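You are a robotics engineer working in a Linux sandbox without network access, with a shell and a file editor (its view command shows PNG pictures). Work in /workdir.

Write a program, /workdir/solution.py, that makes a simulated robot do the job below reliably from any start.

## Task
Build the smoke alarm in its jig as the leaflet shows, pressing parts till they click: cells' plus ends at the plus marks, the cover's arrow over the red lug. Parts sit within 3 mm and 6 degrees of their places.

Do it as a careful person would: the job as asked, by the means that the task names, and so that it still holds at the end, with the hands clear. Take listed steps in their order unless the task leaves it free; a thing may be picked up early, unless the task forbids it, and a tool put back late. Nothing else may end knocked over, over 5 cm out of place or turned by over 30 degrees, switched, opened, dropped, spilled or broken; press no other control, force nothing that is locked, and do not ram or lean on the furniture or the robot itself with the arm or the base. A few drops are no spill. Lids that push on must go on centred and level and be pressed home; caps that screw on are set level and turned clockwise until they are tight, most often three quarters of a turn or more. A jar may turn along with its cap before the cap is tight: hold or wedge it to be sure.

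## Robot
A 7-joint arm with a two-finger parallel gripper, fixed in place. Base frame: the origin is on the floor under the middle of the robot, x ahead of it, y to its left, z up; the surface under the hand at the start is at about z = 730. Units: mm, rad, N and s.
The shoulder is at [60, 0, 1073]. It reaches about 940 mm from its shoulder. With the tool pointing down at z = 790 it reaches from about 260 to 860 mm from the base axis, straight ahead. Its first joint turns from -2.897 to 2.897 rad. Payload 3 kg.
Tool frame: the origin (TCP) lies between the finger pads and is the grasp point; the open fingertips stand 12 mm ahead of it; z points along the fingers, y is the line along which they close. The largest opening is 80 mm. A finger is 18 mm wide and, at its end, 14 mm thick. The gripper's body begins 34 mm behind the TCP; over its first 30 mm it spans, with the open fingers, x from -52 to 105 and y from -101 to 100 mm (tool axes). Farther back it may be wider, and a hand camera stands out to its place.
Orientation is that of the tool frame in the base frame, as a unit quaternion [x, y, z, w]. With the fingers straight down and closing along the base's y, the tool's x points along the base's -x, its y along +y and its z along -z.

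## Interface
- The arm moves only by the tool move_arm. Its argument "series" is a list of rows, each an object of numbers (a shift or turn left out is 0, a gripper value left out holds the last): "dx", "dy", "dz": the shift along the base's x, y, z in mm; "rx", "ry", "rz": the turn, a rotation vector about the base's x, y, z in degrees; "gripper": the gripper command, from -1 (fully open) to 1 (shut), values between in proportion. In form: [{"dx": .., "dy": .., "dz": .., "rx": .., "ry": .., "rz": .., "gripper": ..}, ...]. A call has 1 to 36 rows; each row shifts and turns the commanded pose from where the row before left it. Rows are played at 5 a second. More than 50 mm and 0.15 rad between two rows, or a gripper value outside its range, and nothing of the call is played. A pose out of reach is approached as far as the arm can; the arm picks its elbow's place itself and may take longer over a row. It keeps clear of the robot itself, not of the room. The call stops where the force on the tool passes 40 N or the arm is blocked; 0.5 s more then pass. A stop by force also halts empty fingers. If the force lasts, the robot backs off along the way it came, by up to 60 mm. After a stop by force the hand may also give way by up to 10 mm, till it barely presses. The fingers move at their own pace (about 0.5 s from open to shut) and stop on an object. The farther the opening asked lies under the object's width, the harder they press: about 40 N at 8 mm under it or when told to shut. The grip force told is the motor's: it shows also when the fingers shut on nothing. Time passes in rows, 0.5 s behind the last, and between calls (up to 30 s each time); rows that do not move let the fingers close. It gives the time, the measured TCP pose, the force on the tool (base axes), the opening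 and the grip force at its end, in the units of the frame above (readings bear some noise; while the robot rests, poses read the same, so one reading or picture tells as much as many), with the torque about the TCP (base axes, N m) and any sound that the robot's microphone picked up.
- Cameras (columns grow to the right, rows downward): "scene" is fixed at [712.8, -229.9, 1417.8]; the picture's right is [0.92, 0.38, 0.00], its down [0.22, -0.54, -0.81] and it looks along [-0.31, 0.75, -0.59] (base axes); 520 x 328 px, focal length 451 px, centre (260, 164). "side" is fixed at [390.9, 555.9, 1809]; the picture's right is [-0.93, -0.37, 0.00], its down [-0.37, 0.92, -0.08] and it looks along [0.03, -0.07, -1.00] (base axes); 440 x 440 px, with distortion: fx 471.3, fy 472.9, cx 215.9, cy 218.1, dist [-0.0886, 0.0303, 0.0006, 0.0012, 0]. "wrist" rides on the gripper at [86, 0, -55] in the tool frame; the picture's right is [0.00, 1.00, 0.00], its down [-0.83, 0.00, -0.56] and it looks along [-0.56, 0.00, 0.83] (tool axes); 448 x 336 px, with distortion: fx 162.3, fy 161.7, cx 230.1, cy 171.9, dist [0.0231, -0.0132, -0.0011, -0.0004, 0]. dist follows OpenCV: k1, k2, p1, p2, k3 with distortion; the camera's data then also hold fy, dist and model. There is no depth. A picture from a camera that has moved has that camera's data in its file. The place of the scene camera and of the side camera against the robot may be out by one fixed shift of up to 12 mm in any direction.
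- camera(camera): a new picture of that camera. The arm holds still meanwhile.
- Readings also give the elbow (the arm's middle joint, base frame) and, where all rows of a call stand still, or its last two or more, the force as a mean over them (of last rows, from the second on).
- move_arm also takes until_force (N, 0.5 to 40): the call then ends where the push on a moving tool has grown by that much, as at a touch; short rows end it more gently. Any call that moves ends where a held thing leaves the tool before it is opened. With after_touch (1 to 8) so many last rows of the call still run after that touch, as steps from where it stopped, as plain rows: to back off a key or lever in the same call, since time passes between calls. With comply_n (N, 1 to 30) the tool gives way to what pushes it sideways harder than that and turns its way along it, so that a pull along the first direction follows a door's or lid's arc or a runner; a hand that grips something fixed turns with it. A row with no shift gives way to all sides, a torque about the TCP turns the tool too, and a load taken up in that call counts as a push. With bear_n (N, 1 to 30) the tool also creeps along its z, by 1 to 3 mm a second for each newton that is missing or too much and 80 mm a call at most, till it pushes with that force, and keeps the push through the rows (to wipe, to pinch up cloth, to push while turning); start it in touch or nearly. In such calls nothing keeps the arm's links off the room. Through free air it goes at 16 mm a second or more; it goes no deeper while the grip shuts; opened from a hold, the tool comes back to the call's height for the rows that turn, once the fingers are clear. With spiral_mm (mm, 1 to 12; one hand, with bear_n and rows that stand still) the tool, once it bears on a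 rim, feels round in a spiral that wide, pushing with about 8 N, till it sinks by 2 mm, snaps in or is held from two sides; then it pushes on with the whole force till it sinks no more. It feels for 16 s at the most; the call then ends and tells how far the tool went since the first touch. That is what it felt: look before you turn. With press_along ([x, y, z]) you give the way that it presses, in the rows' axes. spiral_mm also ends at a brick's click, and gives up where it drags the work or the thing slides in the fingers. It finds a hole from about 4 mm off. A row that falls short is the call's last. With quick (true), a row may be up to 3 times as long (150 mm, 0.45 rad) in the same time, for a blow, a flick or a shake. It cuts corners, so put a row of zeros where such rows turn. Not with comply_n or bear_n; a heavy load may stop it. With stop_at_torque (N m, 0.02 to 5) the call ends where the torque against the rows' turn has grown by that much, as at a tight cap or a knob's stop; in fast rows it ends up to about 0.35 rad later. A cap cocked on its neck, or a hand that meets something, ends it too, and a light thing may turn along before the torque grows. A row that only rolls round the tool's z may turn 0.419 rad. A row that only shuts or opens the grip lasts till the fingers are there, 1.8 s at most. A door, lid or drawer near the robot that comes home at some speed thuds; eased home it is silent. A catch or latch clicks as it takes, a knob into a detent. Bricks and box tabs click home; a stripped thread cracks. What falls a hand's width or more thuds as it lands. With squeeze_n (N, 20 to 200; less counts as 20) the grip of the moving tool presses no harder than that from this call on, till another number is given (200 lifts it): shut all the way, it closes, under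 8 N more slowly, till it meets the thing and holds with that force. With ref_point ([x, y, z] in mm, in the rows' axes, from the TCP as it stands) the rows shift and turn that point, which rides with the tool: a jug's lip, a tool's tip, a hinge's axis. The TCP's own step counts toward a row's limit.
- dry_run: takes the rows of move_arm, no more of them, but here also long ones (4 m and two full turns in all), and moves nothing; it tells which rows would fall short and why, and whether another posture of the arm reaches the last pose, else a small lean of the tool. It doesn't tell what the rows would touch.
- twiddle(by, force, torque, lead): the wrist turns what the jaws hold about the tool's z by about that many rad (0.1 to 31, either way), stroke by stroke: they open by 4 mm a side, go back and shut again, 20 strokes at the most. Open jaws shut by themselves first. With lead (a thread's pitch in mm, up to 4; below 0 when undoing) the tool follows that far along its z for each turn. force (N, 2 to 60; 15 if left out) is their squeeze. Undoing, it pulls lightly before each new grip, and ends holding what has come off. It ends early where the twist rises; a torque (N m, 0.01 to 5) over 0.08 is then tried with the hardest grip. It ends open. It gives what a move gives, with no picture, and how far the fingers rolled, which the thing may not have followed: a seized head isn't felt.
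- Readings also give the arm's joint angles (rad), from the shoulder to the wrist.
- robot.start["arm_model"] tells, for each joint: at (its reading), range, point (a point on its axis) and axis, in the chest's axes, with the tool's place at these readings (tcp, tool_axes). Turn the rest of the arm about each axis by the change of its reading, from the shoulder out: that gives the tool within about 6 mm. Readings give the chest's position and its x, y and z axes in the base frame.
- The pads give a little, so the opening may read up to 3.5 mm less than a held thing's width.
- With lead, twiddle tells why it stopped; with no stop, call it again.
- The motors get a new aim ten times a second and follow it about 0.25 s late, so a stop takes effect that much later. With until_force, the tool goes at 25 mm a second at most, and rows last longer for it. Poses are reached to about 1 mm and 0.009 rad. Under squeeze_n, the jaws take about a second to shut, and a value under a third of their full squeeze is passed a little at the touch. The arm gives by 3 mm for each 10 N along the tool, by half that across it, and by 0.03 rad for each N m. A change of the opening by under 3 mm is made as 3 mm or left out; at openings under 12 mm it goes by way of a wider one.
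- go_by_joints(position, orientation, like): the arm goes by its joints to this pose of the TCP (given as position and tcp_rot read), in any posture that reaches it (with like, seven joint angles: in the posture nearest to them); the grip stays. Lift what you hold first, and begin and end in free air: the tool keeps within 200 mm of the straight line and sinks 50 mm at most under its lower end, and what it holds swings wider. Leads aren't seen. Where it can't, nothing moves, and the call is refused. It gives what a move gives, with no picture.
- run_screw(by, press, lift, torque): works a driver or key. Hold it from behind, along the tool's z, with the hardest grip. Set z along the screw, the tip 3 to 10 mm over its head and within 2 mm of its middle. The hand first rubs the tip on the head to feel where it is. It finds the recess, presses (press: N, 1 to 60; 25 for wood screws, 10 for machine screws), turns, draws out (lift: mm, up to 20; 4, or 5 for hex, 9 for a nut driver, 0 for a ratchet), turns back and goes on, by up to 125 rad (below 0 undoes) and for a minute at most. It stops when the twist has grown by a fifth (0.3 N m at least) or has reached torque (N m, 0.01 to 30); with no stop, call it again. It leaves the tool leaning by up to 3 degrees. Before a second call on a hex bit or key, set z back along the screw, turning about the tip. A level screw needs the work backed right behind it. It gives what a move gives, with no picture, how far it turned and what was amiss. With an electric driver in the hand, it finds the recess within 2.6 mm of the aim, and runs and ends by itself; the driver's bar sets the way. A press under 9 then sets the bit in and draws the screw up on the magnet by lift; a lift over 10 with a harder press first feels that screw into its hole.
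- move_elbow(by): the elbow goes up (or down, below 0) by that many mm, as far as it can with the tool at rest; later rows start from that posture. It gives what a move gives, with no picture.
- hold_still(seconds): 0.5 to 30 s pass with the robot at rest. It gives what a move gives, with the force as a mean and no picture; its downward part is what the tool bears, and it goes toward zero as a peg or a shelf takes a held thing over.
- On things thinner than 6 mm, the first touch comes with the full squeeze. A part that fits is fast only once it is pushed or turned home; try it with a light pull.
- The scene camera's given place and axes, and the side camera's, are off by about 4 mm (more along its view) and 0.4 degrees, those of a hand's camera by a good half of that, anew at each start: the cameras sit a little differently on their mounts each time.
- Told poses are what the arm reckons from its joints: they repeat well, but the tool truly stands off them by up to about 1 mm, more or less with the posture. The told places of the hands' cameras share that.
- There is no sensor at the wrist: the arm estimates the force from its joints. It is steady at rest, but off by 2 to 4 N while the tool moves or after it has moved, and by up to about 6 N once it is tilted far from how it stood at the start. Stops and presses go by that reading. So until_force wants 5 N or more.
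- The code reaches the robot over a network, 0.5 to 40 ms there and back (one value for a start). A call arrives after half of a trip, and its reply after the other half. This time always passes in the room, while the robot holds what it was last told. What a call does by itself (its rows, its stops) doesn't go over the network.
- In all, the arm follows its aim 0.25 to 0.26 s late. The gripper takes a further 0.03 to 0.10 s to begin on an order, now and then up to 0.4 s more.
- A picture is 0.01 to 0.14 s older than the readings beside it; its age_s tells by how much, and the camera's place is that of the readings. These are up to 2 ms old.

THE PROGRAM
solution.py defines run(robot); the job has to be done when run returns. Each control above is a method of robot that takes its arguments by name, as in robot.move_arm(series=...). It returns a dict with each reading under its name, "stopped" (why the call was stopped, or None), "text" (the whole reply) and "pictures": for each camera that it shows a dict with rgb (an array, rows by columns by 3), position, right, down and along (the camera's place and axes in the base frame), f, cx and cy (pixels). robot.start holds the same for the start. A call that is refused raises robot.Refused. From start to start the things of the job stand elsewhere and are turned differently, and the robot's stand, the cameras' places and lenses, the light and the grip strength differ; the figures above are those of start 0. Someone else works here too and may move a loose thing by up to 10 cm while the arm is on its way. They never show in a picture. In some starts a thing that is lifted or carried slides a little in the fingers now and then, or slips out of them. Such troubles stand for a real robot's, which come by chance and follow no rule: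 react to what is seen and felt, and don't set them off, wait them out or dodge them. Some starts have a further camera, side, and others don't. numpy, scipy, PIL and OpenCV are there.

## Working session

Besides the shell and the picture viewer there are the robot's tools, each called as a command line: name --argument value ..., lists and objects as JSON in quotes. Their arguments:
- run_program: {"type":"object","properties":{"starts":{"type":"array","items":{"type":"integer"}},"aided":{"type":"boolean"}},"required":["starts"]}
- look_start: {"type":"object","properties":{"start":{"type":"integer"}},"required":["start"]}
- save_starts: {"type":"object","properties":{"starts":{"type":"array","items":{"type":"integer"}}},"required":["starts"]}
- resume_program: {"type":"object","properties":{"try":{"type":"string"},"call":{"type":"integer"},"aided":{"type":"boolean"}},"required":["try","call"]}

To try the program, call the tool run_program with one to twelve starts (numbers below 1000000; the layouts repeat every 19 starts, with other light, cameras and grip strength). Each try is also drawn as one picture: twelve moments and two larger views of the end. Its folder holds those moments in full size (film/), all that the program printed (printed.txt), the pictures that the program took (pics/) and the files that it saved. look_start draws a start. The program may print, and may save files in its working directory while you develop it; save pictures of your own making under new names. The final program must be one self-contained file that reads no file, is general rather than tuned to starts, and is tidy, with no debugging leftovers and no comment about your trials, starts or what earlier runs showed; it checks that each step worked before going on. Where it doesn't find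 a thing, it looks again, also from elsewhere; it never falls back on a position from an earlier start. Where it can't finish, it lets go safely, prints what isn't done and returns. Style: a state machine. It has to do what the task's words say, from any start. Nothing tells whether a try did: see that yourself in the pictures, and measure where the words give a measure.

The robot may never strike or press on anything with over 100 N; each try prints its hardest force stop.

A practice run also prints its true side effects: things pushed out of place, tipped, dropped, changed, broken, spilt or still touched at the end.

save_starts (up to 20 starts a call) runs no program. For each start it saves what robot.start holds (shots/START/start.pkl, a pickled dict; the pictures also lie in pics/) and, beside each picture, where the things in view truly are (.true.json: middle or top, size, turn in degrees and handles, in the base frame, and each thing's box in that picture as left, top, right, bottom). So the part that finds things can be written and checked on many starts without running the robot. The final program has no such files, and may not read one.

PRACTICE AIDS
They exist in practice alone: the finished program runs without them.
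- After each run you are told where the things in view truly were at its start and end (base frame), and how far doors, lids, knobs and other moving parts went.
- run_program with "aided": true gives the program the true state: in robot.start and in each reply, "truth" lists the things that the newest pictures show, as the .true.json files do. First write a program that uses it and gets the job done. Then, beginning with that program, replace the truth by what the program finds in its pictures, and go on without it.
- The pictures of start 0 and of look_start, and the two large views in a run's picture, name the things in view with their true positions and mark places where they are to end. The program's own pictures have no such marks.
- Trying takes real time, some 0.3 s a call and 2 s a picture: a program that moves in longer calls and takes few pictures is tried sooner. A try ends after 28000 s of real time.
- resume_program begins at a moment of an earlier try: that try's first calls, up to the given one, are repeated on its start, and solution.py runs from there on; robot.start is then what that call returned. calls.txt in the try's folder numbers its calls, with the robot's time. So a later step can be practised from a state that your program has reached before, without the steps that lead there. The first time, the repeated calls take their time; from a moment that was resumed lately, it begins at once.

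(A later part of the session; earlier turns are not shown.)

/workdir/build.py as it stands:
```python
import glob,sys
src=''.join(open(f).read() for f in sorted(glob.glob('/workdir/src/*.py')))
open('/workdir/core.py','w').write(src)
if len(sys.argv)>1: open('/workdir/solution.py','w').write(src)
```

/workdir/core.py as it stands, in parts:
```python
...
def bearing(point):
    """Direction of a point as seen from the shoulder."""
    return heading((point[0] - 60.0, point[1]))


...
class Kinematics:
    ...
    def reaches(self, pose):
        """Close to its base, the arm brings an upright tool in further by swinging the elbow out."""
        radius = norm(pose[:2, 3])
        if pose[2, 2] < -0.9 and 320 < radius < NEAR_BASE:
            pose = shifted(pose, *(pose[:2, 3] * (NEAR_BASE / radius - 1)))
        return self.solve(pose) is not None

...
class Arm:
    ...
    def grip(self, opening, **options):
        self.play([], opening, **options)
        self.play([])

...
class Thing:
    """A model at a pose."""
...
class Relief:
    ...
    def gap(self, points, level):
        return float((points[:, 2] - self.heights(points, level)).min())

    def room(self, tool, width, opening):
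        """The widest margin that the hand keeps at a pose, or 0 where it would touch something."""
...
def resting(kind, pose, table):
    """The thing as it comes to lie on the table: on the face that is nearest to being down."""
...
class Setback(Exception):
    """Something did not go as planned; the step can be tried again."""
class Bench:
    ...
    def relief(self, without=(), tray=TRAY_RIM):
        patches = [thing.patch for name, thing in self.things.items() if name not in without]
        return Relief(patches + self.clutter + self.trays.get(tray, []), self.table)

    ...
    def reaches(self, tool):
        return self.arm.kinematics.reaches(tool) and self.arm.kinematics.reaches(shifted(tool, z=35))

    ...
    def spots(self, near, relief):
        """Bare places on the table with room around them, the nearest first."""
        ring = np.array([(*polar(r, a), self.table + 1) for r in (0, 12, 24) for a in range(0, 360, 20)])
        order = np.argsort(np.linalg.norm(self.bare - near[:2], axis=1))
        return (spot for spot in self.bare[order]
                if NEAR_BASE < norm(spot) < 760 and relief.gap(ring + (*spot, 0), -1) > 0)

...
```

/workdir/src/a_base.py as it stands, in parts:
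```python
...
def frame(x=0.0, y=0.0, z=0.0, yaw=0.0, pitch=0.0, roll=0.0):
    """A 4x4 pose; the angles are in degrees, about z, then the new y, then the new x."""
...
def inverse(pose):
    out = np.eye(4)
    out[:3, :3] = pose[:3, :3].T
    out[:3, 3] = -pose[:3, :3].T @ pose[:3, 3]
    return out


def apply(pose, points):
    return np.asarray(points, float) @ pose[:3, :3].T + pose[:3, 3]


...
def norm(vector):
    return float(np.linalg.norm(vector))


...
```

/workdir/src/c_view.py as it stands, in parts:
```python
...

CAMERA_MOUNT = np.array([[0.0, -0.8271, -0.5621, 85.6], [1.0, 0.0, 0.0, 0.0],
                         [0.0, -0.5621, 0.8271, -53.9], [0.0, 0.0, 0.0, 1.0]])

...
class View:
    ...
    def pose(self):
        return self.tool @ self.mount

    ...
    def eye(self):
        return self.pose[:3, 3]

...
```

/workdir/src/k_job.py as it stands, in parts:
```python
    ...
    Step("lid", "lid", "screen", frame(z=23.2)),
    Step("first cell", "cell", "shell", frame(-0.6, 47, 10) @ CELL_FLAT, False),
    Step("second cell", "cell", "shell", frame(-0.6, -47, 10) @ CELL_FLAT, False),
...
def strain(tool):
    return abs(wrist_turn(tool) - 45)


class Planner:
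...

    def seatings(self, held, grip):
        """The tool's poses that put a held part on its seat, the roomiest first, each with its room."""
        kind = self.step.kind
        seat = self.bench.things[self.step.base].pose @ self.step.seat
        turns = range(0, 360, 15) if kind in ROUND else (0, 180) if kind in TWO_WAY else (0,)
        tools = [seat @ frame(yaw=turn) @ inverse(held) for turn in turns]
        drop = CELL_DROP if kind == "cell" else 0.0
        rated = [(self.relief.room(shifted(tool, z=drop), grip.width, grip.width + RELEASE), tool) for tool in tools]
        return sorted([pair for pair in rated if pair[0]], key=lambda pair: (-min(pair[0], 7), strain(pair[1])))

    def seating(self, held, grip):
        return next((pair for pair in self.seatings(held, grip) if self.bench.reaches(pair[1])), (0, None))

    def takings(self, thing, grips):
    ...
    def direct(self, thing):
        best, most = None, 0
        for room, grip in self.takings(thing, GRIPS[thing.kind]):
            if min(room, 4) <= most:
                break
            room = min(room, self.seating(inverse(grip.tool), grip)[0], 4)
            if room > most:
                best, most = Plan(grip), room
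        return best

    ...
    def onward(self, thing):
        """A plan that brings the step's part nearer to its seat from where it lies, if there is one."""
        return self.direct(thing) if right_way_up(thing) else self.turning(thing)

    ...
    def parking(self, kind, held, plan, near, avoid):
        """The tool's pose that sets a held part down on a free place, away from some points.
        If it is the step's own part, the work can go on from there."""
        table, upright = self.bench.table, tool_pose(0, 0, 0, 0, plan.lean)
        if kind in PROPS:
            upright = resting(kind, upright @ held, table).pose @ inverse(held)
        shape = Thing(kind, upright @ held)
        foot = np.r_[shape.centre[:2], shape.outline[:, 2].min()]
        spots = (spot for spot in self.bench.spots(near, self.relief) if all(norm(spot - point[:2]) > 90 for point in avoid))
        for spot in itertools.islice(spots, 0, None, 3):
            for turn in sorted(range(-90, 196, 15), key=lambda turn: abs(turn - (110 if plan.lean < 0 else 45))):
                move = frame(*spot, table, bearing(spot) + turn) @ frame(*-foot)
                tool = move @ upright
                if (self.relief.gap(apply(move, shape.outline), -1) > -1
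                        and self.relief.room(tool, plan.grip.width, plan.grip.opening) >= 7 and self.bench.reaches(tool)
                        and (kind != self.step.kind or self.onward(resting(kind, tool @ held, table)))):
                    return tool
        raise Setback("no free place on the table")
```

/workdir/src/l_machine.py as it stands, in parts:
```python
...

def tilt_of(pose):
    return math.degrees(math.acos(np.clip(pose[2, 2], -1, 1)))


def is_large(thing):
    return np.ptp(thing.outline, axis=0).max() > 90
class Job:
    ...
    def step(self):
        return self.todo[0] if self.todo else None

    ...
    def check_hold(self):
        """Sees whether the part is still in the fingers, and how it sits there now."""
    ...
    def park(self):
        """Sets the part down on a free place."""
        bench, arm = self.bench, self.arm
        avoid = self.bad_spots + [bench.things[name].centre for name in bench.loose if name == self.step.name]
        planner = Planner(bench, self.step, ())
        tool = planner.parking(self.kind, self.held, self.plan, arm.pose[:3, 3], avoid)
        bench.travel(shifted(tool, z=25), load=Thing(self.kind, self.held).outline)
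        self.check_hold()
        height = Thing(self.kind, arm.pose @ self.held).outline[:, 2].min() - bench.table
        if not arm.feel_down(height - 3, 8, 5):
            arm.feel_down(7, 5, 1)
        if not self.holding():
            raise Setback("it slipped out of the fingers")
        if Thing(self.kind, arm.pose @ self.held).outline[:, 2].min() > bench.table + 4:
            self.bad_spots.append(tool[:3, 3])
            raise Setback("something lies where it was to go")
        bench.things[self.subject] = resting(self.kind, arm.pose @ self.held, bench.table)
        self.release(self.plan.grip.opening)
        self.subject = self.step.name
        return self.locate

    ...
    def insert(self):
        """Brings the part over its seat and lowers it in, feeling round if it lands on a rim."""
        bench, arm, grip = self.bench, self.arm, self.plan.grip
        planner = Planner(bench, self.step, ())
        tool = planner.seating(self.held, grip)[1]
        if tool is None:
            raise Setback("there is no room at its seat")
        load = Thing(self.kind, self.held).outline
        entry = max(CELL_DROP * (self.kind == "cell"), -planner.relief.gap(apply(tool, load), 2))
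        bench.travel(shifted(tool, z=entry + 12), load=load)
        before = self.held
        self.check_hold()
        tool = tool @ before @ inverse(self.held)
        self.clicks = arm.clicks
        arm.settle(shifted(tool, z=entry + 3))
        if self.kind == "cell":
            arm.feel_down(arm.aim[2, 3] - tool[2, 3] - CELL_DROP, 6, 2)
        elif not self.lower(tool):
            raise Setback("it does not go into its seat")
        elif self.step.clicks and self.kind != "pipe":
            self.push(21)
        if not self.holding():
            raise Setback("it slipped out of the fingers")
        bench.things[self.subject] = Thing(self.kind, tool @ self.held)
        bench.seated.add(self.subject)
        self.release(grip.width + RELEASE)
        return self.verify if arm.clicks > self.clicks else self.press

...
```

```bash
cd /workdir; for r in runs/0{08,09,10,11,12,13,14,15,16,17,18,20}_start6; do echo == $r $(cat $r/sounds.txt 2>/dev/null| tr '\n' ';' | sed 's/heard: //g'); done; grep -n "screen" -A14 runs/013_start6/log.txt | cut -c1-150 | tail -45
```

```text
== runs/008_start6
== runs/009_start6 164.6 snap;
== runs/010_start6
== runs/011_start6
== runs/012_start6 267.3 snap;349.0 snap;
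== runs/013_start6 553.6 snap;607.5 snap;
== runs/014_start6
== runs/015_start6
== runs/016_start6 698.2 snap;
== runs/017_start6 740.8 snap;
== runs/018_start6
== runs/020_start6 888.9 snap;930.1 snap;
137:===== screen
138:  truth screen [([646.0, 130.0, 743.0], -18.0, 0, [730.0, 757.0])]
139:located screen [646.18 129.42 730.20 | -18.2 0.0 0.0] 0.06
140-  plan lean None
141-  pregrasp 0.43 [ 0.58 -0.19  0.  ] up 21.5 [646.18 129.42 755.40 | -153.2 0.0 180.0]
142-  at grasp t 631.0 [646.7, 128.8, 755.4] F [0.6 0.  2.1] w 54.0 0.2  
143-  gripped t 633.2 [646.7, 128.8, 755.4] F [ 0.5 -0.   1.9] w 42.5 30.9  
144:  truth screen [([647.0, 129.0, 758.0], -18.0, 0, [745.0, 772.0])]
145-  in hand 0.58 [-0.08 -0.43 0.09 | 0.0 0.2 -0.1] held [-0.28 0.08 25.29 | -134.6 -0.3 -179.8]
146-  seat room 7 yaw in jig 150.7595984531497
147-  in hand 0.71 [-0.70 -0.09 -0.21 | 0.0 -0.2 -0.0] held [-1.08 0.01 25.08 | -134.6 -0.2 -179.7]
148-  refit board 0.79 [-0.22 -0.05 -0.00 | 0.0 -0.0 -0.0] in jig [-1.03 0.19 18.08 | 0.4 0.1 -0.3]
149-  entry 9.7 t 642.7 [539.5, 11.3, 787.6] F [-2.4  0.  -0.3] w 42.5 31.3  
150-  touch dz 10.34 t 643.9 [540.1, 10.8, 785.4] F [-0.7  0.5  0.8] w 42.5 31.1 stopped in row 4: the force on the tool changed by as much as was ask
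151-  press dz 9.24 t 645.1 [539.7, 11.9, 784.3] F [-0.8 -0.1  1.8] w 42.5 30.9  
152-  press dz 7.34 t 646.2 [539.8, 11.6, 782.4] F [-1.4 -1.   1.3] w 42.5 31.0  
153-  press dz 4.94 t 647.3 [539.7, 11.6, 780.0] F [-0.8 -0.2  1.1] w 42.5 31.2  
154-  press dz 3.94 t 648.4 [539.7, 11.2, 779.0] F [-0.5  0.1  1.3] w 42.5 31.0  
155-  press dz 2.04 t 649.5 [539.6, 11.5, 777.1] F [-0.2 -0.1  1. ] w 42.5 31.4  
156-  press dz 0.54 t 650.7 [539.8, 11.7, 775.6] F [-0.2 -0.2  1.2] w 42.5 30.7  
157-  press dz -0.06 t 651.8 [540.1, 11.6, 775.0] F [-1.2  0.1  4.5] w 42.5 31.0  
158-  press dz -0.16 t 652.9 [540.6, 11.6, 774.9] F [-2.8  0.2  8.2] w 42.5 30.7  
--
174:  truth screen [([540.0, 12.0, 763.0], 16.0, 0, [750.0, 777.0])]
175:  refit screen 0.50 [-1.17 0.39 -1.08 | -0.0 0.4 0.3] in jig [-1.09 -1.04 18.71 | 105.4 0.6 0.5]
176:SAVED screen at t 678.6
177-===== lid
178-  truth lid [([373.0, -21.0, 736.0], 65.0, 0, [730.0, 742.0])]
179-located lid [372.51 -20.78 730.22 | 71.5 0.0 0.0] 0.98
180-  plan lean None
181-  pregrasp 0.96 [0.71 0.3  0.  ] up 14.8 [372.51 -20.78 747.42 | -138.5 0.0 -180.0]
182-  at grasp t 692.2 [372.6, -20.6, 746.6] F [ 0.  -1.2  0.9] w 53.5 0.1  
183-  gripped t 694.3 [372.5, -20.5, 746.8] F [-0.  -1.2  0.9] w 43.1 30.6  
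184-  truth lid [([373.0, -21.0, 752.0], 65.0, 0, [745.0, 758.0])]
185-  in hand 0.91 [0.53 0.25 0.07 | 0.0 -0.3 0.0] held [-0.13 -0.19 16.64 | 150.1 0.4 179.9]
```

```bash
cd /workdir; ls tmp/*.png | tr '\n' ' '; cat shots/0/*/000_scene.true.json 2>/dev/null | head -c 1200; ls shots/0 shots/0/pics
```

```text
tmp/0_scene.png tmp/0_side.png tmp/1_scene.png tmp/a.png tmp/all.png tmp/b.png tmp/c.png tmp/leaf.png {"time_s": 0.0, "things": [{"name": "alarm shell", "centre": [305.0, 734.0, 738.0], "size": [140.0, 150.0, 16.0], "yaw": -50.0, "tilt": 0, "foot_top_z": [730.0, 746.0], "box": [229, 124, 283, 155]}, {"name": "green circuit board", "centre": [236.0, 602.0, 751.0], "size": [116.0, 58.0, 19.0], "yaw": -32.0, "tilt": 11, "foot_top_z": [730.0, 772.0], "box": [191, 140, 233, 176]}, {"name": "insect screen", "centre": [418.0, 370.0, 743.0], "size": [44.0, 44.0, 27.0], "yaw": -153.0, "tilt": 0, "foot_top_z": [730.0, 757.0], "box": [227, 224, 249, 248]}, {"name": "black sensor chamber", "centre": [418.0, 656.0, 735.0], "size": [40.0, 40.0, 10.0], "yaw": -132.0, "tilt": 0, "foot_top_z": [730.0, 740.0], "box": [277, 158, 293, 171]}, {"name": "orange emitter", "centre": [549.0, 446.0, 734.0], "size": [8.0, 12.0, 19.0], "yaw": -132.0, "tilt": 90, "foot_top_z": [730.0, 738.0], "box": [304, 228, 314, 237]}, {"name": "purple receiver", "centre": [580.0, 290.0, 734.0], "size": [8.0, 12.0, 19.0], "yaw": 63.0, "tilt": 90, "foot_top_z": [730.0, 738.0], "box": [293, 287, 305, 299]}, {"name": "brass horn", "centre": [459.0, 310.0, 738.0], "size": [25.0, 25.0, 16.0], "yaw": 171.0, "tilt": 0, "foot_top_z"shots/0:
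pics
start.pkl

shots/0/pics:
000_scene.json
000_scene.png
000_scene.true.json
000_side.json
000_side.png
000_side.true.json
000_wrist.json
000_wrist.png
000_wrist.true.json
```

View /workdir/tmp/leaf.png

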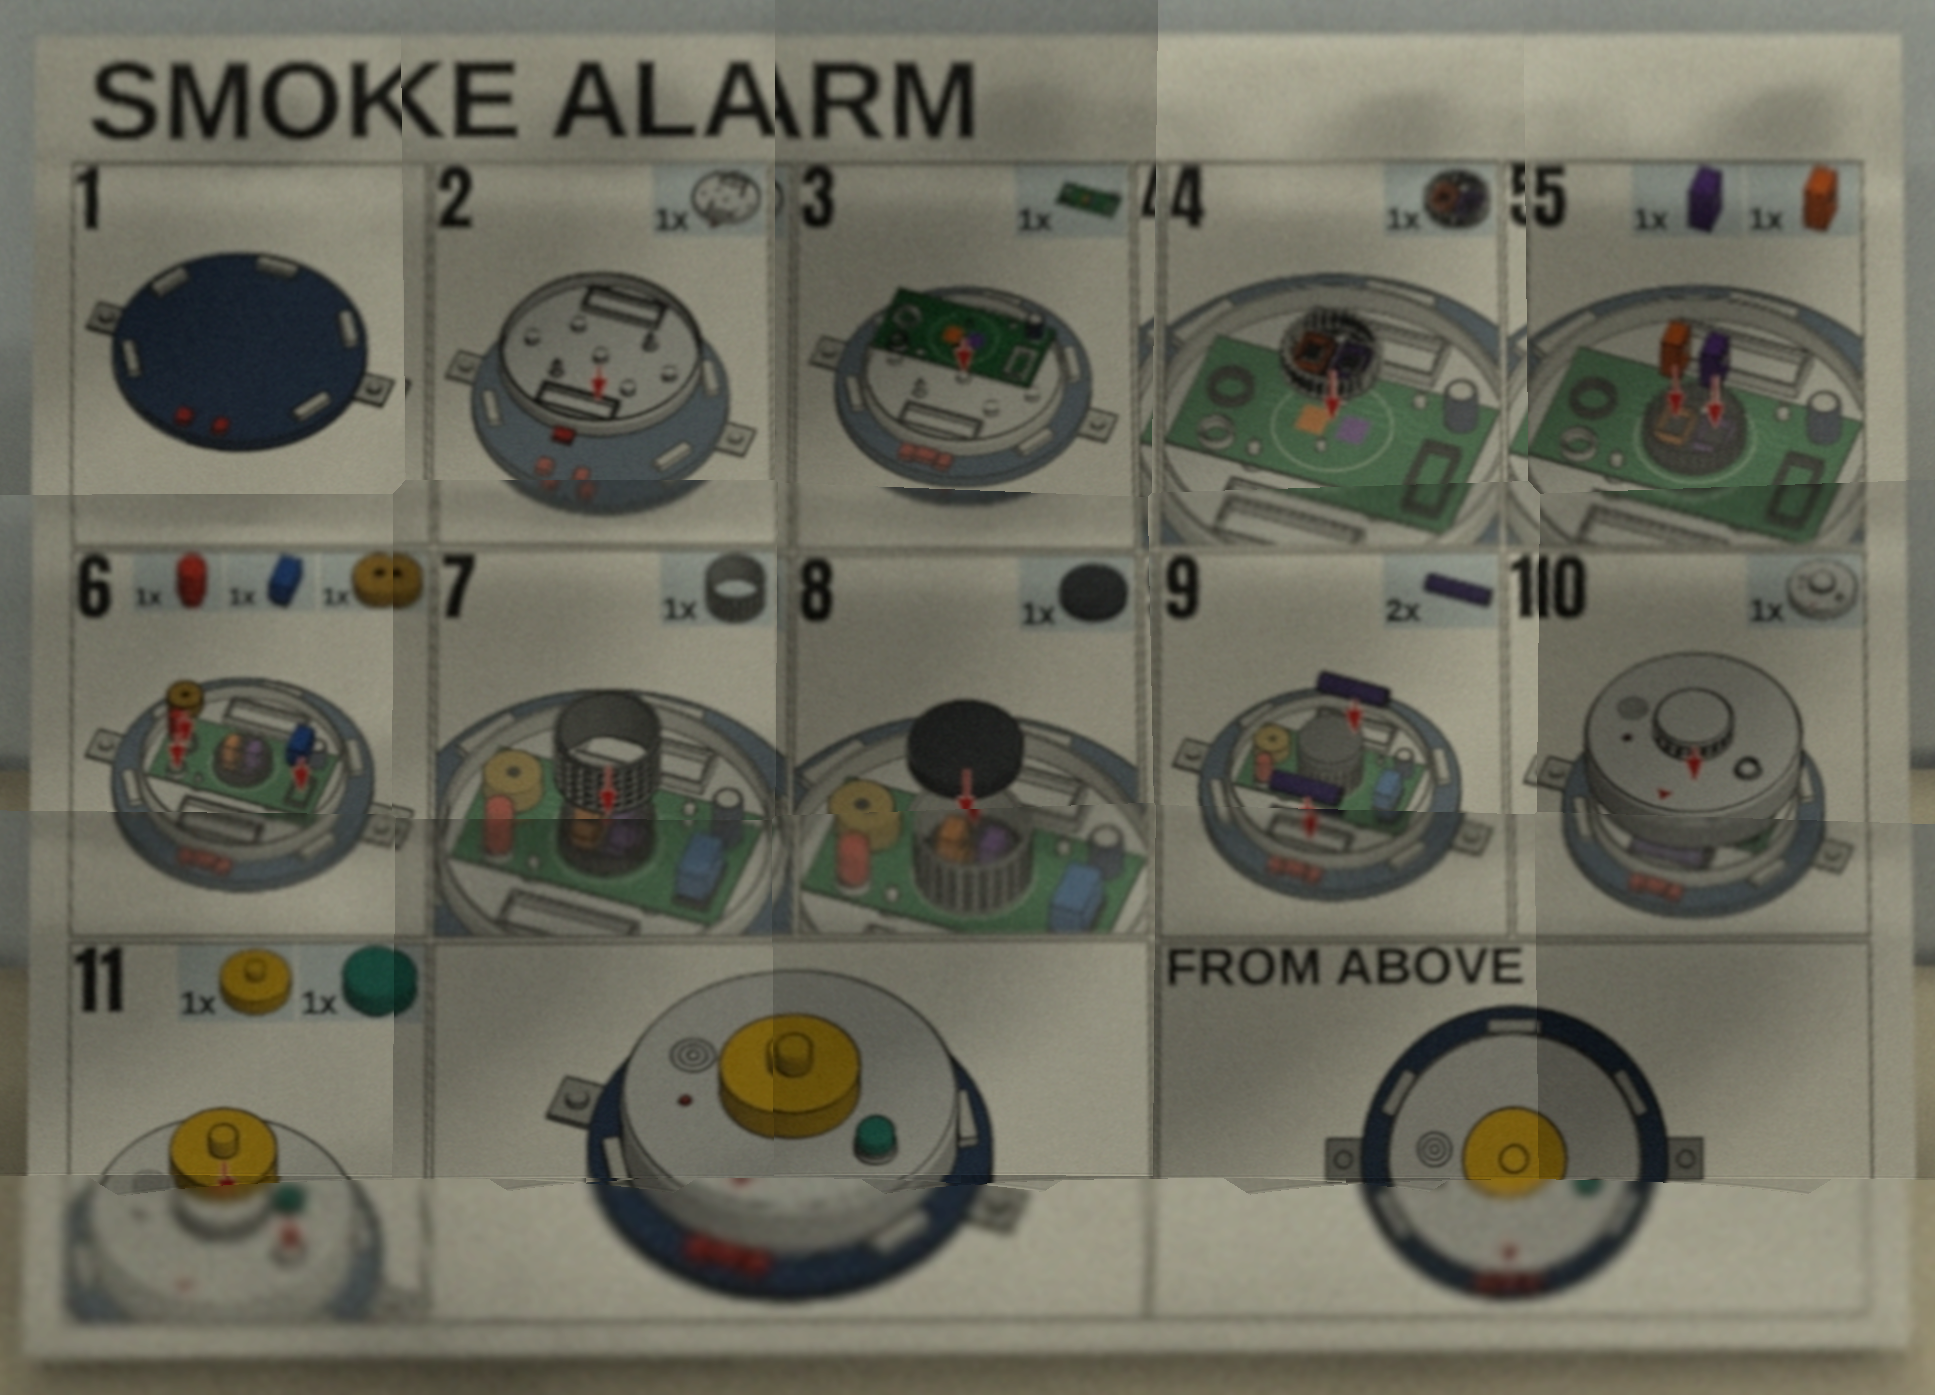

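```bash
cd /workdir; sed -n 158,174p runs/013_start6/log.txt | cut -c1-120; grep -n "===== " runs/013_start6/log.txt; cat runs/008_start6/log.txt 2>/dev/null | cut -c1-140 | grep -i "press\|=====" | head -30
```

```text
  press dz -0.16 t 652.9 [540.6, 11.6, 774.9] F [-2.8  0.2  8.2] w 42.5 30.7  
  press dz -0.16 t 654.0 [540.6, 11.6, 774.9] F [-2.8  1.4 10.4] w 42.5 30.6  
  press dz -0.16 t 655.1 [540.8, 11.4, 774.9] F [-4.3  1.4 15.6] w 42.5 30.5  
  eased dz -0.16 t 656.1 [539.8, 11.9, 774.9] F [0.3 0.9 1.5] w 42.5 30.8  
  part at [-0.90 0.16 1.54 | 105.0 0.2 0.2]
  opened t 658.0 [540.0, 11.5, 775.0] F [-0.6  1.1  0.4] w 50.5 0.0  
  poke dz -0.10 t 663.6 [539.9, 12.2, 788.7] F [ 0.9 -1.2  1.3] w 33.5 0.0 stopped in row 8: the force on the tool chang
  press dz -0.20 t 664.8 [540.1, 12.2, 788.6] F [-0.8 -0.9  5.5] w 33.4 0.1  
  press dz -0.20 t 665.9 [540.2, 12.1, 788.6] F [-1.6 -0.8  8.5] w 33.5 0.0  
  press dz -0.20 t 667.0 [540.3, 12.1, 788.6] F [-3.5 -0.8 13.7] w 33.5 0.1  
  press dz -0.30 t 668.1 [540.4, 12.1, 788.5] F [-5.3 -0.8 18.6] w 33.5 0.0  
  press dz -0.20 t 669.3 [540.6, 12.2, 788.6] F [-6.3 -0.8 21.5] w 33.5 0.1  
  press dz -0.20 t 670.4 [540.7, 12.2, 788.6] F [-4.5 -2.  25.5] w 33.5 0.0  
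  press dz -0.20 t 671.5 [540.7, 12.1, 788.6] F [-6.2 -2.  30.6] w 33.5 0.1  
  press dz -0.30 t 672.6 [540.7, 12.1, 788.5] F [-7.  -2.  33.2] w 33.5 0.0  
  eased dz 0.10 t 673.5 [539.3, 12.4, 788.9] F [ 1.1 -0.9  0.1] w 33.5 0.1  
  truth screen [([540.0, 12.0, 763.0], 16.0, 0, [750.0, 777.0])]
1:===== pipe
49:===== radio
105:===== horn
137:===== screen
177:===== lid
  press dz -0.34 t 55.1 [504.0, -46.8, 760.1] F [-2.6 -0.3  6.9] w 3.2 30.6  
  press dz -0.34 t 56.2 [504.1, -46.8, 760.1] F [-4.5 -0.1 12.8] w 3.2 31.4  
  press dz -0.65 t 96.4 [560.5, -36.0, 768.4] F [-0.7  1.   6.2] w 11.8 31.5  
  press dz -0.75 t 97.5 [560.5, -35.9, 768.3] F [-1.4  1.  10.8] w 11.8 30.6  
  press dz -0.75 t 98.6 [560.6, -35.9, 768.3] F [-3.2  1.  15.9] w 11.8 31.9  
  press dz -1.25 t 99.8 [560.9, -36.3, 767.8] F [-3.7  0.7 19.5] w 11.9 30.5  
  press dz -1.55 t 100.9 [561.0, -36.6, 767.5] F [-4.5 -0.4 22.8] w 11.8 30.4  
  press dz -1.65 t 102.0 [561.1, -36.6, 767.4] F [-6.2 -0.3 27.7] w 11.9 30.7  
```

```bash
cd /workdir; cut -c1-150 runs/009_start6/log.txt | head -60; grep -n "board" runs/026_start19/log.txt | cut -c1-150 | head -40
```

```text
taken
  touch dz -0.29 t 114.3 [539.2, 10.9, 762.0] F [-0.1 -0.2  1. ] w 0.0 19.6 stopped in row 8: the force on the tool changed by as much as was asked; t
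  press dz -0.39 t 115.4 [539.2, 10.9, 761.9] F [-1.3 -0.4  6. ] w 0.0 19.2  
  press dz -0.49 t 116.5 [539.3, 10.9, 761.8] F [-3.1 -0.3 11.6] w 0.0 19.2  
  press dz -0.49 t 117.6 [539.4, 10.9, 761.8] F [-4.7 -0.2 17.1] w 0.0 19.2  
  press dz -0.59 t 118.8 [539.5, 10.9, 761.7] F [-6.4 -0.2 22.7] w 0.0 19.3  
  press dz -0.69 t 119.9 [539.7, 10.9, 761.6] F [-8.2 -0.2 27.9] w 0.0 19.2  
  press dz -0.69 t 121.0 [539.9, 11.1, 761.6] F [-9.9 -0.1 33.5] w 0.0 19.2  
  eased t 121.9 [539.3, 10.7, 761.9] F [-1.2 -0.1  4.5] w 0.0 18.9  
time: 122.8
position: [539.5, 11.1, 791.4]
tcp_rot: [-0.004, 1.0, 0.0, 0.002]
ft_force: [-1.8, -0.7, -1.5]
ft_torque: [0.01, -0.04, 0.01]
width: 0.0
finger_force: 19.5
joint angles: [-0.649, 0.466, 0.576, 2.41, -0.661, 0.407, 0.49]
elbow: [249.9, -87.1, 1324.0]
joints allow a turn about the tool's z of: [2.793, -4.363]
chest position: [-0.0, -0.3, 1073.0]
chest axes: [[1.0, 0.0, 0.0], [0.0, 1.0, 0.0], [0.0, 0.0, 1.0]]
board in jig [-0.01 0.13 18.08 | 0.6 0.1 -0.3] 0.7726592037346292
  truth board [([540.0, 10.0, 757.0], -89.0, 0)]
located chamber [398.39 199.71 730.59 | 179.0 0.0 0.0] 0.75
  truth chamber [([399.0, 199.0, 735.0], 179.0, 0)]
  at grasp t 147.6 [398.7, 199.4, 744.5] F [-2.7 -1.   1.5] w 52.0 0.0  
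  gripped t 149.8 [398.7, 199.3, 744.5] F [-2.7 -1.   1.5] w 38.8 30.8  
in hand chamber 0.75 [-0.45 0.56 0.05 | -0.5 0.5 0.1]
  truth chamber [([398.0, 199.0, 755.0], 179.0, 0)]
  above [539.94 10.87 763.85 | -89.0 -0.9 179.4] t 159.3 [539.7, 10.9, 775.2] F [-0.6 -1.9  1.2] w 38.8 31.4  
  touch dz 1.75 t 161.2 [540.0, 10.9, 765.6] F [-1.5 -0.9  0.5] w 38.8 31.4 stopped in row 7: the force on the tool changed by as much as was asked; t
  press dz 1.55 t 162.4 [540.1, 11.0, 765.4] F [-2.4 -0.9  5.4] w 38.8 31.0  
  press dz 1.45 t 163.5 [540.0, 10.8, 765.3] F [-1.6 -0.7 10.8] w 38.8 30.7  
  press dz 0.25 t 164.6 [539.9, 10.8, 764.1] F [-3.  -0.1 14.5] w 38.8 31.1  {'heard': 'snap'}
  press dz 0.15 t 165.7 [540.1, 10.8, 764.0] F [-6.5 -1.3 20.6] w 38.8 31.1  
  press dz -0.05 t 166.9 [540.2, 10.8, 763.8] F [-5.5 -0.7 24.9] w 38.8 31.2  
  press dz -1.15 t 168.0 [540.3, 10.9, 762.7] F [-5.5 -1.  24.7] w 38.8 31.1  
  press dz -1.65 t 169.1 [540.3, 10.9, 762.2] F [-6.7 -1.6 29.1] w 38.8 30.8  
  press dz -1.75 t 170.2 [540.4, 10.9, 762.1] F [-8.7 -2.1 35.6] w 38.8 31.2  
  eased t 171.1 [540.0, 10.9, 762.5] F [-1.  -0.3  1. ] w 38.8 31.0  
  part at [-0.02 0.15 18.43 | 0.7 0.1 -0.4]
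  released t 174.2 [539.2, 10.5, 801.1] F [-0.7 -1.1 -0.4] w 45.8 0.1  
chamber in jig [-0.98 -0.29 20.17 | 0.7 0.2 -0.3] 0.7262125671455916
  truth chamber [([540.0, 11.0, 755.0], -89.0, 0)]
SAVED chamber at t 184.1
20:71 LOCATE board t107 p24 q3 0.0
22:77 CHOOSE board t118 p27 q3 0.9
24:77 PICK board t118 p27 q3 0.9
27:90 INSERT board t134 p29 q3 0.6
30:102 PRESS board t148 p30 q3 0.5
31:102 VERIFY board t148 p30 q3 0.5
33:107    refit board 0.79 [0.23 0.23 0.00 | 0.3 -0.0 0.0] 
34:107    verify board 0.80 [0.31 0.21 0.26 | 0.4 0.3 -0.2] truth d[-0.9 -0.1 -0.7] yaw -44.0 tilt 0 z[748.0, 767.0]
35:107 >> board: seated
52:163    refit board 0.75 [0.75 0.61 0.00 | -0.4 -0.0 0.0] 
81:224    refit board 0.75 [0.79 0.41 0.00 | -1.1 -0.0 0.0] 
113:292    refit board 0.77 [0.64 0.52 0.01 | 0.4 -0.0 0.0] 
155:380    refit board 0.77 [0.52 0.19 0.01 | -1.0 -0.0 0.0] 
195:460    refit board 0.79 [0.30 0.61 0.01 | -1.8 -0.0 0.0] 
213:499    refit board 0.75 [0.03 0.06 0.01 | -2.9 -0.0 0.0] 
```

```bash
cd /workdir
python3 - <<'E'
import re
def sub(f,a,b,n=1):
    s=open(f).read(); assert a in s,(f,a); open(f,'w').write(s.replace(a,b) if n==0 else s.replace(a,b,n))
sub('src/a_base.py','''    out = np.eye(4)
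    out[:3, :3] = pose[:3, :3].T
    out[:3, 3] = -pose[:3, :3].T @ pose[:3, 3]
    return out
''','''    return np.linalg.inv(pose)
''')
sub('src/c_view.py','''np.array([[0.0, -0.8271, -0.5621, 85.6], [1.0, 0.0, 0.0, 0.0],
                         [0.0, -0.5621, 0.8271, -53.9], [0.0, 0.0, 0.0, 1.0]])''','frame(85.6, 0.0, -53.9, yaw=90.0, roll=-34.2)')
sub('src/k_job.py','@ CELL_FLAT, False)','@ CELL_FLAT)',0)
sub('src/l_machine.py','''def tilt_of(pose):
    return math.degrees(math.acos(np.clip(pose[2, 2], -1, 1)))


''','')
E
sed -n 150,304p src/c_view.py
```

```text
def contrast_filter(inner, outer):
    """Weights over R, G, B that rise by 1 from the outer colour to the inner and are little moved by shadows."""
    step = np.array(COLOURS[inner]) - COLOURS[outer]
    light = step.mean()
    weights = step - light + 0.6 * math.copysign(max(abs(light) - 0.35, 0.0), light)
    if norm(weights) < 0.1:
        return None
    return weights / (weights @ step)


@dataclass
class Trace:
    """The edges of a model that one picture should show."""
    view: View
    marks: np.ndarray
    points: np.ndarray
    normals: np.ndarray
    filters: np.ndarray
    found: np.ndarray = None
    strength: np.ndarray = None


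def visible_edges(view, solids, pose, ground="table", others=(), pitch=1.5):
    """Edge marks that are in view and part two different colours, with their normals in the picture."""
    marks = edge_marks(solids, apply(inverse(pose), view.eye), pitch)
    points, along = mark_places(solids, marks)
    world = apply(pose, points)
    pixels = view.project(world)
    tangent = view.project(apply(pose, points + 0.2 * along)) - pixels
    normals = tangent[:, ::-1] * (1, -1) / (np.linalg.norm(tangent, axis=1, keepdims=True) + 1e-9)
    offsets = np.array([-1.6, -0.15, 0.15, 1.6])
    rays = view.rays(pixels[:, None] + offsets[:, None] * normals[:, None])
    reach, met = view.cast(solids, pose, rays)
    names = list(COLOURS)
    colour = np.array([names.index(s.colour) for s in solids] + [names.index(ground)])[met]
    own = reach.copy()
    for other, place in others:
        distance, met = view.cast(other, place, rays)
        nearer = distance < reach
        reach[nearer] = distance[nearer]
        colour[nearer] = np.array([names.index(s.colour) for s in other])[met[nearer]]
    hand = np.isfinite(view.cast(view.hand, view.tool, rays)[0]).reshape(-1, 4).any(1)
    colour, reach, own = colour.reshape(-1, 4), reach.reshape(-1, 4), own.reshape(-1, 4)
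    distance = np.linalg.norm(world - view.eye, axis=1)
    keep = view.inside(pixels) & ~hand & (reach[:, 1:3].min(1) > distance - np.where(marks[:, 7] > 0, 3.0, 0.8))
    keep &= own[:, 1:3].min(1) < distance + 6
    keep &= (colour[:, 0] == colour[:, 1]) & (colour[:, 2] == colour[:, 3]) & (colour[:, 1] != colour[:, 2])
    filters = np.zeros((len(marks), 3))
    for a, b in set(zip(colour[keep, 1], colour[keep, 2])):
        weights = contrast_filter(names[b], names[a])
        if weights is not None:
            filters[(colour[:, 1] == a) & (colour[:, 2] == b)] = weights
    keep &= filters.any(1)
    return Trace(view, marks[keep], points[keep], normals[keep], filters[keep])


def search_edges(trace, pose, span):
    """Looks across each expected edge, up to span pixels either way, for the colour step that belongs there."""
    pixels = trace.view.project(apply(pose, trace.points))
    across = np.arange(-span - 2.0, span + 2.01, 0.5)
    line = pixels[:, None] + across[:, None] * trace.normals[:, None]
    side = trace.normals[:, None, ::-1] * (1, -1)
    colours = sum(trace.view.sample(line + k * side) for k in (-1, 0, 1)) / 3
    profile = np.einsum("nkc,nc->nk", colours, trace.filters)
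    slope = ndimage.gaussian_filter1d(profile, 1.5, axis=1, order=1, mode="nearest")
    middle = slope[:, 1:-1]
    peaks = (middle >= slope[:, :-2]) & (middle > slope[:, 2:]) & (np.abs(across[1:-1]) <= span)
    best = 1 + np.argmax(np.where(peaks, middle * np.exp(-0.5 * (across[1:-1] / span) ** 2), -1), axis=1)
    rows = np.arange(len(best))
    before, top, after = slope[rows, best - 1], slope[rows, best], slope[rows, best + 1]
    offset = across[best] + 0.25 * (before - after) / np.minimum(before - 2 * top + after, -1e-9)
    trace.found = pixels + np.clip(offset, -span, span)[:, None] * trace.normals
    trace.strength = np.where(peaks[rows, best - 1], np.clip(top * 7, 0, 1), 0.0)


def misfit(trace, pose):
    return ((trace.view.project(apply(pose, trace.points)) - trace.found) * trace.normals).sum(1)


def robust_weights(trace, errors, scale):
    return trace.strength / (1 + (errors / scale) ** 2) ** 2


def agreement(traces, pose):
    """The share of the expected edges that are seen where the pose puts them."""
    seen = [np.minimum(t.strength * 3, 1) * np.exp(-0.5 * (misfit(t, pose) / 0.8) ** 2) for t in traces]
    return float(np.concatenate(seen).mean()) if seen else 0.0


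STEPS = np.array([0.05, 0.05, 0.05, 0.001, 0.001, 0.001])
ON_TABLE = (5.0, 5.0, 0.0, 0.0, 0.0, 20.0)


def fit(views, solids, pose, leeway=ON_TABLE, spans=(4, 2.5, 1.5), ground="table", others=(), axes=None):
    """Moves a model until its edges lie on those in the pictures. The leeway is how far the pose
    may be off along and about the given axes (mm, degrees). Returns the pose and its agreement."""
    sigma = np.array(leeway, float) * np.r_[np.ones(3), np.full(3, math.pi / 180)]
    free = np.flatnonzero(sigma)
    basis = np.kron(np.eye(2), np.eye(3) if axes is None else axes)
    middle = np.array([0, 0, sum(solids[0].z) / 2])
    pitch = max(1.0, solids[0].half[0] / 20)
    total, traces = np.zeros(len(free)), []
    for span in spans:
        traces = [t for t in (visible_edges(v, solids, pose, ground, others, pitch) for v in views) if len(t.points) > 5]
        if not traces:
            return pose, 0.0
        for trace in traces:
            search_edges(trace, pose, span)
        for scale in (span, span / 1.5, span / 2, span / 2):
            about = apply(pose, middle)
            normal = np.diag(1 / sigma[free] ** 2)
            pull = normal @ total
            for trace in traces:
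                errors = misfit(trace, pose)
                slopes = np.array([(misfit(trace, nudged(pose, basis[:, k] * STEPS[k], about)) - errors) / STEPS[k]
                                   for k in free])
                weights = robust_weights(trace, errors, scale) * min(2.0, 80 / len(errors))
                normal = normal + (slopes * weights) @ slopes.T
                pull = pull + (slopes * weights) @ errors
            step = -np.linalg.solve(normal, pull)
            total = total + step
            pose = nudged(pose, basis[:, free] @ step, about)
    return pose, agreement(traces, pose)


def calibrate(views, jig):
    """Fits the camera's mount and the jig's place on the table together; the jig's height is known by touch."""
    mount = views[0].mount

    def changed(step):
        return (nudged(mount, step[:6], mount[:3, 3]),
                nudged(jig, np.r_[step[6:8], 0, 0, 0, step[8]], jig[:3, 3]))

    def errors_at(step):
        new_mount, new_jig = changed(step)
        for view in views:
            view.mount = new_mount
        return np.concatenate([misfit(t, new_jig) for t in traces])

    sizes = np.r_[STEPS, STEPS[[0, 1, 5]]]
    for span in (10, 8, 5, 3, 2, 1.5):
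        traces = [t for t in (visible_edges(v, JIG, jig, pitch=3) for v in views) if len(t.points) > 20]
        for trace in traces:
            search_edges(trace, jig, span)
        strength = np.concatenate([t.strength for t in traces])
        for scale in (span, span / 1.5, span / 2):
            errors = errors_at(np.zeros(9))
            slopes = np.array([(errors_at(step) - errors) / size for step, size in zip(np.diag(sizes), sizes)])
            weights = strength / (1 + (errors / scale) ** 2) ** 2
            normal = (slopes * weights) @ slopes.T + np.diag(1e-3 / sizes ** 2)
            mount, jig = changed(-np.linalg.solve(normal, (slopes * weights) @ errors))
        errors_at(np.zeros(9))
    return mount, jig, agreement(traces, jig)
```

```bash
cd /workdir; cat > ed.py <<'E'
def sub(f,a,b,n=1):
    f='/workdir/src/'+f if '/' not in f else f
    s=open(f).read(); assert a in s,(f,a); assert n==0 or s.count(a)==1,('many',f,a); open(f,'w').write(s.replace(a,b))
E
python3 - <<'E'
from ed import sub
sub('k_job.py','''    def seatings(self, held, grip):
        """The tool's poses that put a held part on its seat, the roomiest first, each with its room."""
''','''    def seating(self, grip):
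        """The hand's room and the tool's pose where it puts the part on its seat, turned so as to have most room."""
''')
sub('k_job.py',"frame(yaw=turn) @ inverse(held) for turn in turns]","frame(yaw=turn) @ grip.tool for turn in turns]")
sub('k_job.py','''        return sorted([pair for pair in rated if pair[0]], key=lambda pair: (-min(pair[0], 7), strain(pair[1])))

    def seating(self, held, grip):
        return next((pair for pair in self.seatings(held, grip) if self.bench.reaches(pair[1])), (0, None))
''','''        rated.sort(key=lambda pair: (-min(pair[0], 7), strain(pair[1])))
        return next(((room, tool) for room, tool in rated if room and self.bench.reaches(tool)), (0, None))
''')
sub('k_job.py',"self.seating(inverse(grip.tool), grip)[0]","self.seating(grip)[0]")
sub('k_job.py','''        spots = (spot for spot in self.bench.spots(near, self.relief) if all(norm(spot - point[:2]) > 90 for point in avoid))
        for spot in itertools.islice(spots, 0, None, 3):
            for turn in sorted(range(-90, 196, 15), key=lambda turn: abs(turn - (110 if plan.lean < 0 else 45))):
                move = frame(*spot, table, bearing(spot) + turn) @ frame(*-foot)
                tool = move @ upright
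                if (self.relief.gap(apply(move, shape.outline), -1) > -1
                        and self.relief.room(tool, plan.grip.width, plan.grip.opening) >= 7 and self.bench.reaches(tool)
                        and (kind != self.step.kind or self.onward(resting(kind, tool @ held, table)))):
                    return tool
        raise Setback("no free place on the table")
''','''        spots = (spot for spot in self.bench.spots(near, self.relief) if all(norm(spot - point[:2]) > 90 for point in avoid))
        turns = sorted(range(-90, 196, 15), key=lambda turn: abs(turn - (110 if plan.lean < 0 else 45)))
        moves = (frame(*spot, table, bearing(spot) + turn) @ frame(*-foot)
                 for spot in itertools.islice(spots, 0, None, 3) for turn in turns)
        tools = (move @ upright for move in moves if self.relief.gap(apply(move, shape.outline), -1) > -1)
        free = (tool for tool in tools
                if self.relief.room(tool, plan.grip.width, plan.grip.opening) >= 7 and self.bench.reaches(tool))
        first = None
        for tool in itertools.islice(free, 150):
            if kind != self.step.kind or self.onward(resting(kind, tool @ held, table)):
                return tool
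            first = tool if first is None else first
        if first is None:
            raise Setback("no free place on the table")
        return first
''')
sub('k_job.py',"If it is the step's own part, the work can go on from there.","If it is the step's own part, a place from which the work can go on comes first.")
sub('l_machine.py','''        tool = planner.seating(self.held, grip)[1]
        if tool is None:
            raise Setback("there is no room at its seat")
        load = Thing(self.kind, self.held).outline
''','''        tool = planner.seating(grip)[1]
        if tool is None:
            raise Setback("there is no room at its seat")
        seat = tool @ inverse(grip.tool)
        tool, load = seat @ inverse(self.held), Thing(self.kind, self.held).outline
''')
sub('l_machine.py','''        before = self.held
        self.check_hold()
        tool = tool @ before @ inverse(self.held)
''','''        self.check_hold()
        tool = seat @ inverse(self.held)
''')
E
python3 build.py; python3 -c "import core"; cat solution.py
```

```text
import sys; sys.path.insert(0,'/workdir')
from harness import run
```

run_program --starts '[39,40,41,42]' --aided true

```text
start 39: the program ran to its end; ended at 676 s after 472 calls; force stops 0; side effects: none; picture: runs/027_start39/film.png
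truly, at the start (base frame, mm): alarm shell middle [343.0, 582.0, 738.0], turned -132.0 degrees; green circuit board middle [272.0, 491.0, 750.0], turned -45.0 degrees; insect screen middle [525.0, 161.0, 743.0], turned -118.0 degrees; black sensor chamber middle [161.0, 485.0, 735.0], turned -134.0 degrees; orange emitter middle [387.0, 377.0, 734.0], turned -72.0 degrees; purple receiver middle [522.0, 264.0, 734.0], turned -147.0 degrees; brass horn middle [585.0, 240.0, 738.0], turned 58.0 degrees; blue radio module middle [188.0, 548.0, 736.0], turned 124.0 degrees; red light pipe middle [537.0, 489.0, 736.0], turned -9.0 degrees; grey chamber lid middle [395.0, 288.0, 736.0], turned -154.0 degrees; purple cell middle [191.0, 419.0, 741.0], turned 53.0 degrees; purple cell middle [218.0, 385.0, 741.0], turned 87.0 degrees; alarm cover middle [757.0, 254.0, 752.0], turned -43.0 degrees; teal test button middle [362.0, 452.0, 736.0], turned 18.0 degrees; yellow dust cap middle [665.0, 112.0, 744.0], turned 148.0 degrees; leaflet middle [621.0, 611.0, 863.0], turned -50.0 degrees
truly, at the end (base frame, mm): alarm shell middle [513.0, 386.0, 748.0], turned -45.0 degrees; green circuit board middle [517.0, 390.0, 757.0], turned -45.0 degrees; insect screen middle [525.0, 161.0, 743.0], turned -118.0 degrees; black sensor chamber middle [517.0, 390.0, 755.0], turned -44.0 degrees; orange emitter middle [511.0, 396.0, 761.0], turned 136.0 degrees; purple receiver middle [523.0, 384.0, 761.0], turned 136.0 degrees; brass horn middle [585.0, 240.0, 738.0], turned 58.0 degrees; blue radio module middle [188.0, 548.0, 736.0], turned 124.0 degrees; red light pipe middle [537.0, 489.0, 736.0], turned -9.0 degrees; grey chamber lid middle [395.0, 288.0, 736.0], turned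 -154.0 degrees; purple cell middle [191.0, 419.0, 741.0], turned 53.0 degrees; purple cell middle [218.0, 385.0, 741.0], turned 87.0 degrees; alarm cover middle [757.0, 254.0, 752.0], turned -43.0 degrees; teal test button middle [362.0, 452.0, 736.0], turned 18.0 degrees; yellow dust cap middle [665.0, 112.0, 744.0], turned 148.0 degrees; leaflet middle [621.0, 611.0, 863.0], turned -50.0 degrees
left 10

start 40: the program ran to its end; ended at 1099 s after 884 calls; force stops 0; side effects: none; picture: runs/027_start40/film.png
truly, at the start (base frame, mm): alarm shell middle [284.0, 741.0, 738.0], turned 54.0 degrees; green circuit board middle [192.0, 634.0, 750.0], turned -49.0 degrees; insect screen middle [522.0, 333.0, 743.0], turned 157.0 degrees; black sensor chamber middle [573.0, 463.0, 735.0], turned -144.0 degrees; orange emitter middle [332.0, 607.0, 734.0], turned -154.0 degrees; purple receiver middle [368.0, 406.0, 734.0], turned 158.0 degrees; brass horn middle [194.0, 481.0, 738.0], turned 92.0 degrees; blue radio module middle [415.0, 394.0, 736.0], turned -1.0 degrees; red light pipe middle [267.0, 578.0, 736.0], turned -133.0 degrees; grey chamber lid middle [392.0, 317.0, 736.0], turned 178.0 degrees; purple cell middle [106.0, 621.0, 740.0], turned -37.0 degrees; purple cell middle [261.0, 496.0, 737.0], turned 82.0 degrees; alarm cover middle [668.0, 380.0, 752.0], turned -40.0 degrees; teal test button middle [465.0, 370.0, 736.0], turned 77.0 degrees; yellow dust cap middle [631.0, 215.0, 744.0], turned 122.0 degrees
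truly, at the end (base frame, mm): alarm shell middle [443.0, 526.0, 748.0], turned -45.0 degrees; green circuit board middle [447.0, 529.0, 757.0], turned -46.0 degrees; insect screen middle [447.0, 529.0, 763.0], turned -177.0 degrees; black sensor chamber middle [447.0, 529.0, 755.0], turned -45.0 degrees; orange emitter middle [441.0, 535.0, 761.0], turned 135.0 degrees; purple receiver middle [452.0, 524.0, 761.0], turned 135.0 degrees; brass horn middle [419.0, 563.0, 758.0], turned 66.0 degrees; blue radio module middle [470.0, 490.0, 760.0], turned -47.0 degrees; red light pipe middle [404.0, 544.0, 761.0], turned 70.0 degrees; grey chamber lid middle [447.0, 529.0, 779.0], turned -164.0 degrees; purple cell middle [480.0, 563.0, 750.0], turned -45.0 degrees; purple cell middle [413.0, 497.0, 750.0], turned -46.0 degrees; alarm cover middle [446.0, 530.0, 769.0], turned -44.0 degrees; teal test button middle [465.0, 483.0, 783.0], turned 76.0 degrees; yellow dust cap middle [446.0, 530.0, 791.0], turned 156.0 degrees; leaflet middle [621.0, 706.0, 863.0], turned -45.0 degrees
left 0

start 41: the program ran to its end; ended at 1274 s after 983 calls; force stops 0; side effects: none; picture: runs/027_start41/film.png
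truly, at the start (base frame, mm): alarm shell middle [433.0, 691.0, 738.0], turned -47.0 degrees; green circuit board middle [346.0, 576.0, 751.0], turned 126.0 degrees; insect screen middle [555.0, 251.0, 743.0], turned -116.0 degrees; black sensor chamber middle [412.0, 499.0, 735.0], turned -96.0 degrees; orange emitter middle [611.0, 154.0, 734.0], turned -164.0 degrees; purple receiver middle [588.0, 188.0, 734.0], turned -65.0 degrees; brass horn middle [441.0, 375.0, 738.0], turned 24.0 degrees; blue radio module middle [600.0, 291.0, 736.0], turned 79.0 degrees; red light pipe middle [452.0, 300.0, 736.0], turned 66.0 degrees; grey chamber lid middle [511.0, 335.0, 736.0], turned 96.0 degrees; purple cell middle [217.0, 615.0, 737.0], turned 136.0 degrees; purple cell middle [289.0, 495.0, 740.0], turned 143.0 degrees; alarm cover middle [724.0, 378.0, 752.0], turned -70.0 degrees; teal test button middle [423.0, 434.0, 736.0], turned -137.0 degrees; yellow dust cap middle [680.0, 194.0, 744.0], turned -51.0 degrees
truly, at the end (base frame, mm): alarm shell middle [547.0, 492.0, 748.0], turned -45.0 degrees; green circuit board middle [550.0, 495.0, 757.0], turned -45.0 degrees; insect screen middle [551.0, 495.0, 763.0], turned -85.0 degrees; black sensor chamber middle [550.0, 495.0, 755.0], turned -46.0 degrees; orange emitter middle [545.0, 501.0, 761.0], turned -46.0 degrees; purple receiver middle [556.0, 489.0, 761.0], turned 134.0 degrees; brass horn middle [523.0, 528.0, 758.0], turned 23.0 degrees; blue radio module middle [575.0, 456.0, 760.0], turned 136.0 degrees; red light pipe middle [508.0, 509.0, 761.0], turned -167.0 degrees; grey chamber lid middle [551.0, 495.0, 779.0], turned 105.0 degrees; purple cell middle [518.0, 462.0, 750.0],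 turned -45.0 degrees; purple cell middle [584.0, 529.0, 750.0], turned -45.0 degrees; alarm cover middle [551.0, 496.0, 769.0], turned -45.0 degrees; teal test button middle [569.0, 449.0, 783.0], turned -143.0 degrees; yellow dust cap middle [551.0, 496.0, 791.0], turned -19.0 degrees; leaflet middle [727.0, 671.0, 863.0], turned -45.0 degrees
left 0

start 42: the program ran to its end; ended at 460 s after 287 calls; force stops 10, the hardest at 58 N; side effects: none; picture: runs/027_start42/film.png
truly, at the start (base frame, mm): alarm shell middle [373.0, 741.0, 738.0], turned -38.0 degrees; green circuit board middle [195.0, 614.0, 751.0], turned -38.0 degrees; insect screen middle [368.0, 447.0, 743.0], turned 28.0 degrees; black sensor chamber middle [336.0, 599.0, 735.0], turned -89.0 degrees; orange emitter middle [460.0, 327.0, 734.0], turned 30.0 degrees; purple receiver middle [586.0, 457.0, 734.0], turned -78.0 degrees; brass horn middle [122.0, 583.0, 738.0], turned 166.0 degrees; blue radio module middle [538.0, 285.0, 736.0], turned 117.0 degrees; red light pipe middle [329.0, 526.0, 736.0], turned -152.0 degrees; grey chamber lid middle [506.0, 230.0, 736.0], turned -138.0 degrees; purple cell middle [243.0, 434.0, 737.0], turned -53.0 degrees; purple cell middle [283.0, 478.0, 737.0], turned -126.0 degrees; alarm cover middle [677.0, 340.0, 752.0], turned 43.0 degrees; teal test button middle [621.0, 196.0, 736.0], turned 158.0 degrees; yellow dust cap middle [355.0, 340.0, 744.0], turned 145.0 degrees
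truly, at the end (base frame, mm): alarm shell middle [486.0, 497.0, 751.0], turned 133.0 degrees; green circuit board middle [482.0, 494.0, 760.0], turned 132.0 degrees; insect screen middle [368.0, 447.0, 743.0], turned 28.0 degrees; black sensor chamber middle [336.0, 599.0, 735.0], turned -89.0 degrees; orange emitter middle [460.0, 327.0, 734.0], turned 30.0 degrees; purple receiver middle [586.0, 457.0, 734.0], turned -78.0 degrees; brass horn middle [176.0, 655.0, 738.0], turned 173.0 degrees; blue radio module middle [538.0, 285.0, 736.0], turned 117.0 degrees; red light pipe middle [329.0, 526.0, 736.0], turned -152.0 degrees; grey chamber lid middle [506.0, 230.0, 736.0], turned -138.0 degrees; purple cell middle [244.0, 433.0, 737.0], turned -53.0 degrees; purple cell middle [283.0, 478.0, 737.0], turned -126.0 degrees; alarm cover middle [677.0, 340.0, 752.0], turned 43.0 degrees; teal test button middle [621.0, 196.0, 736.0], turned 158.0 degrees; yellow dust cap middle [355.0, 340.0, 744.0], turned 145.0 degrees
left 13
```

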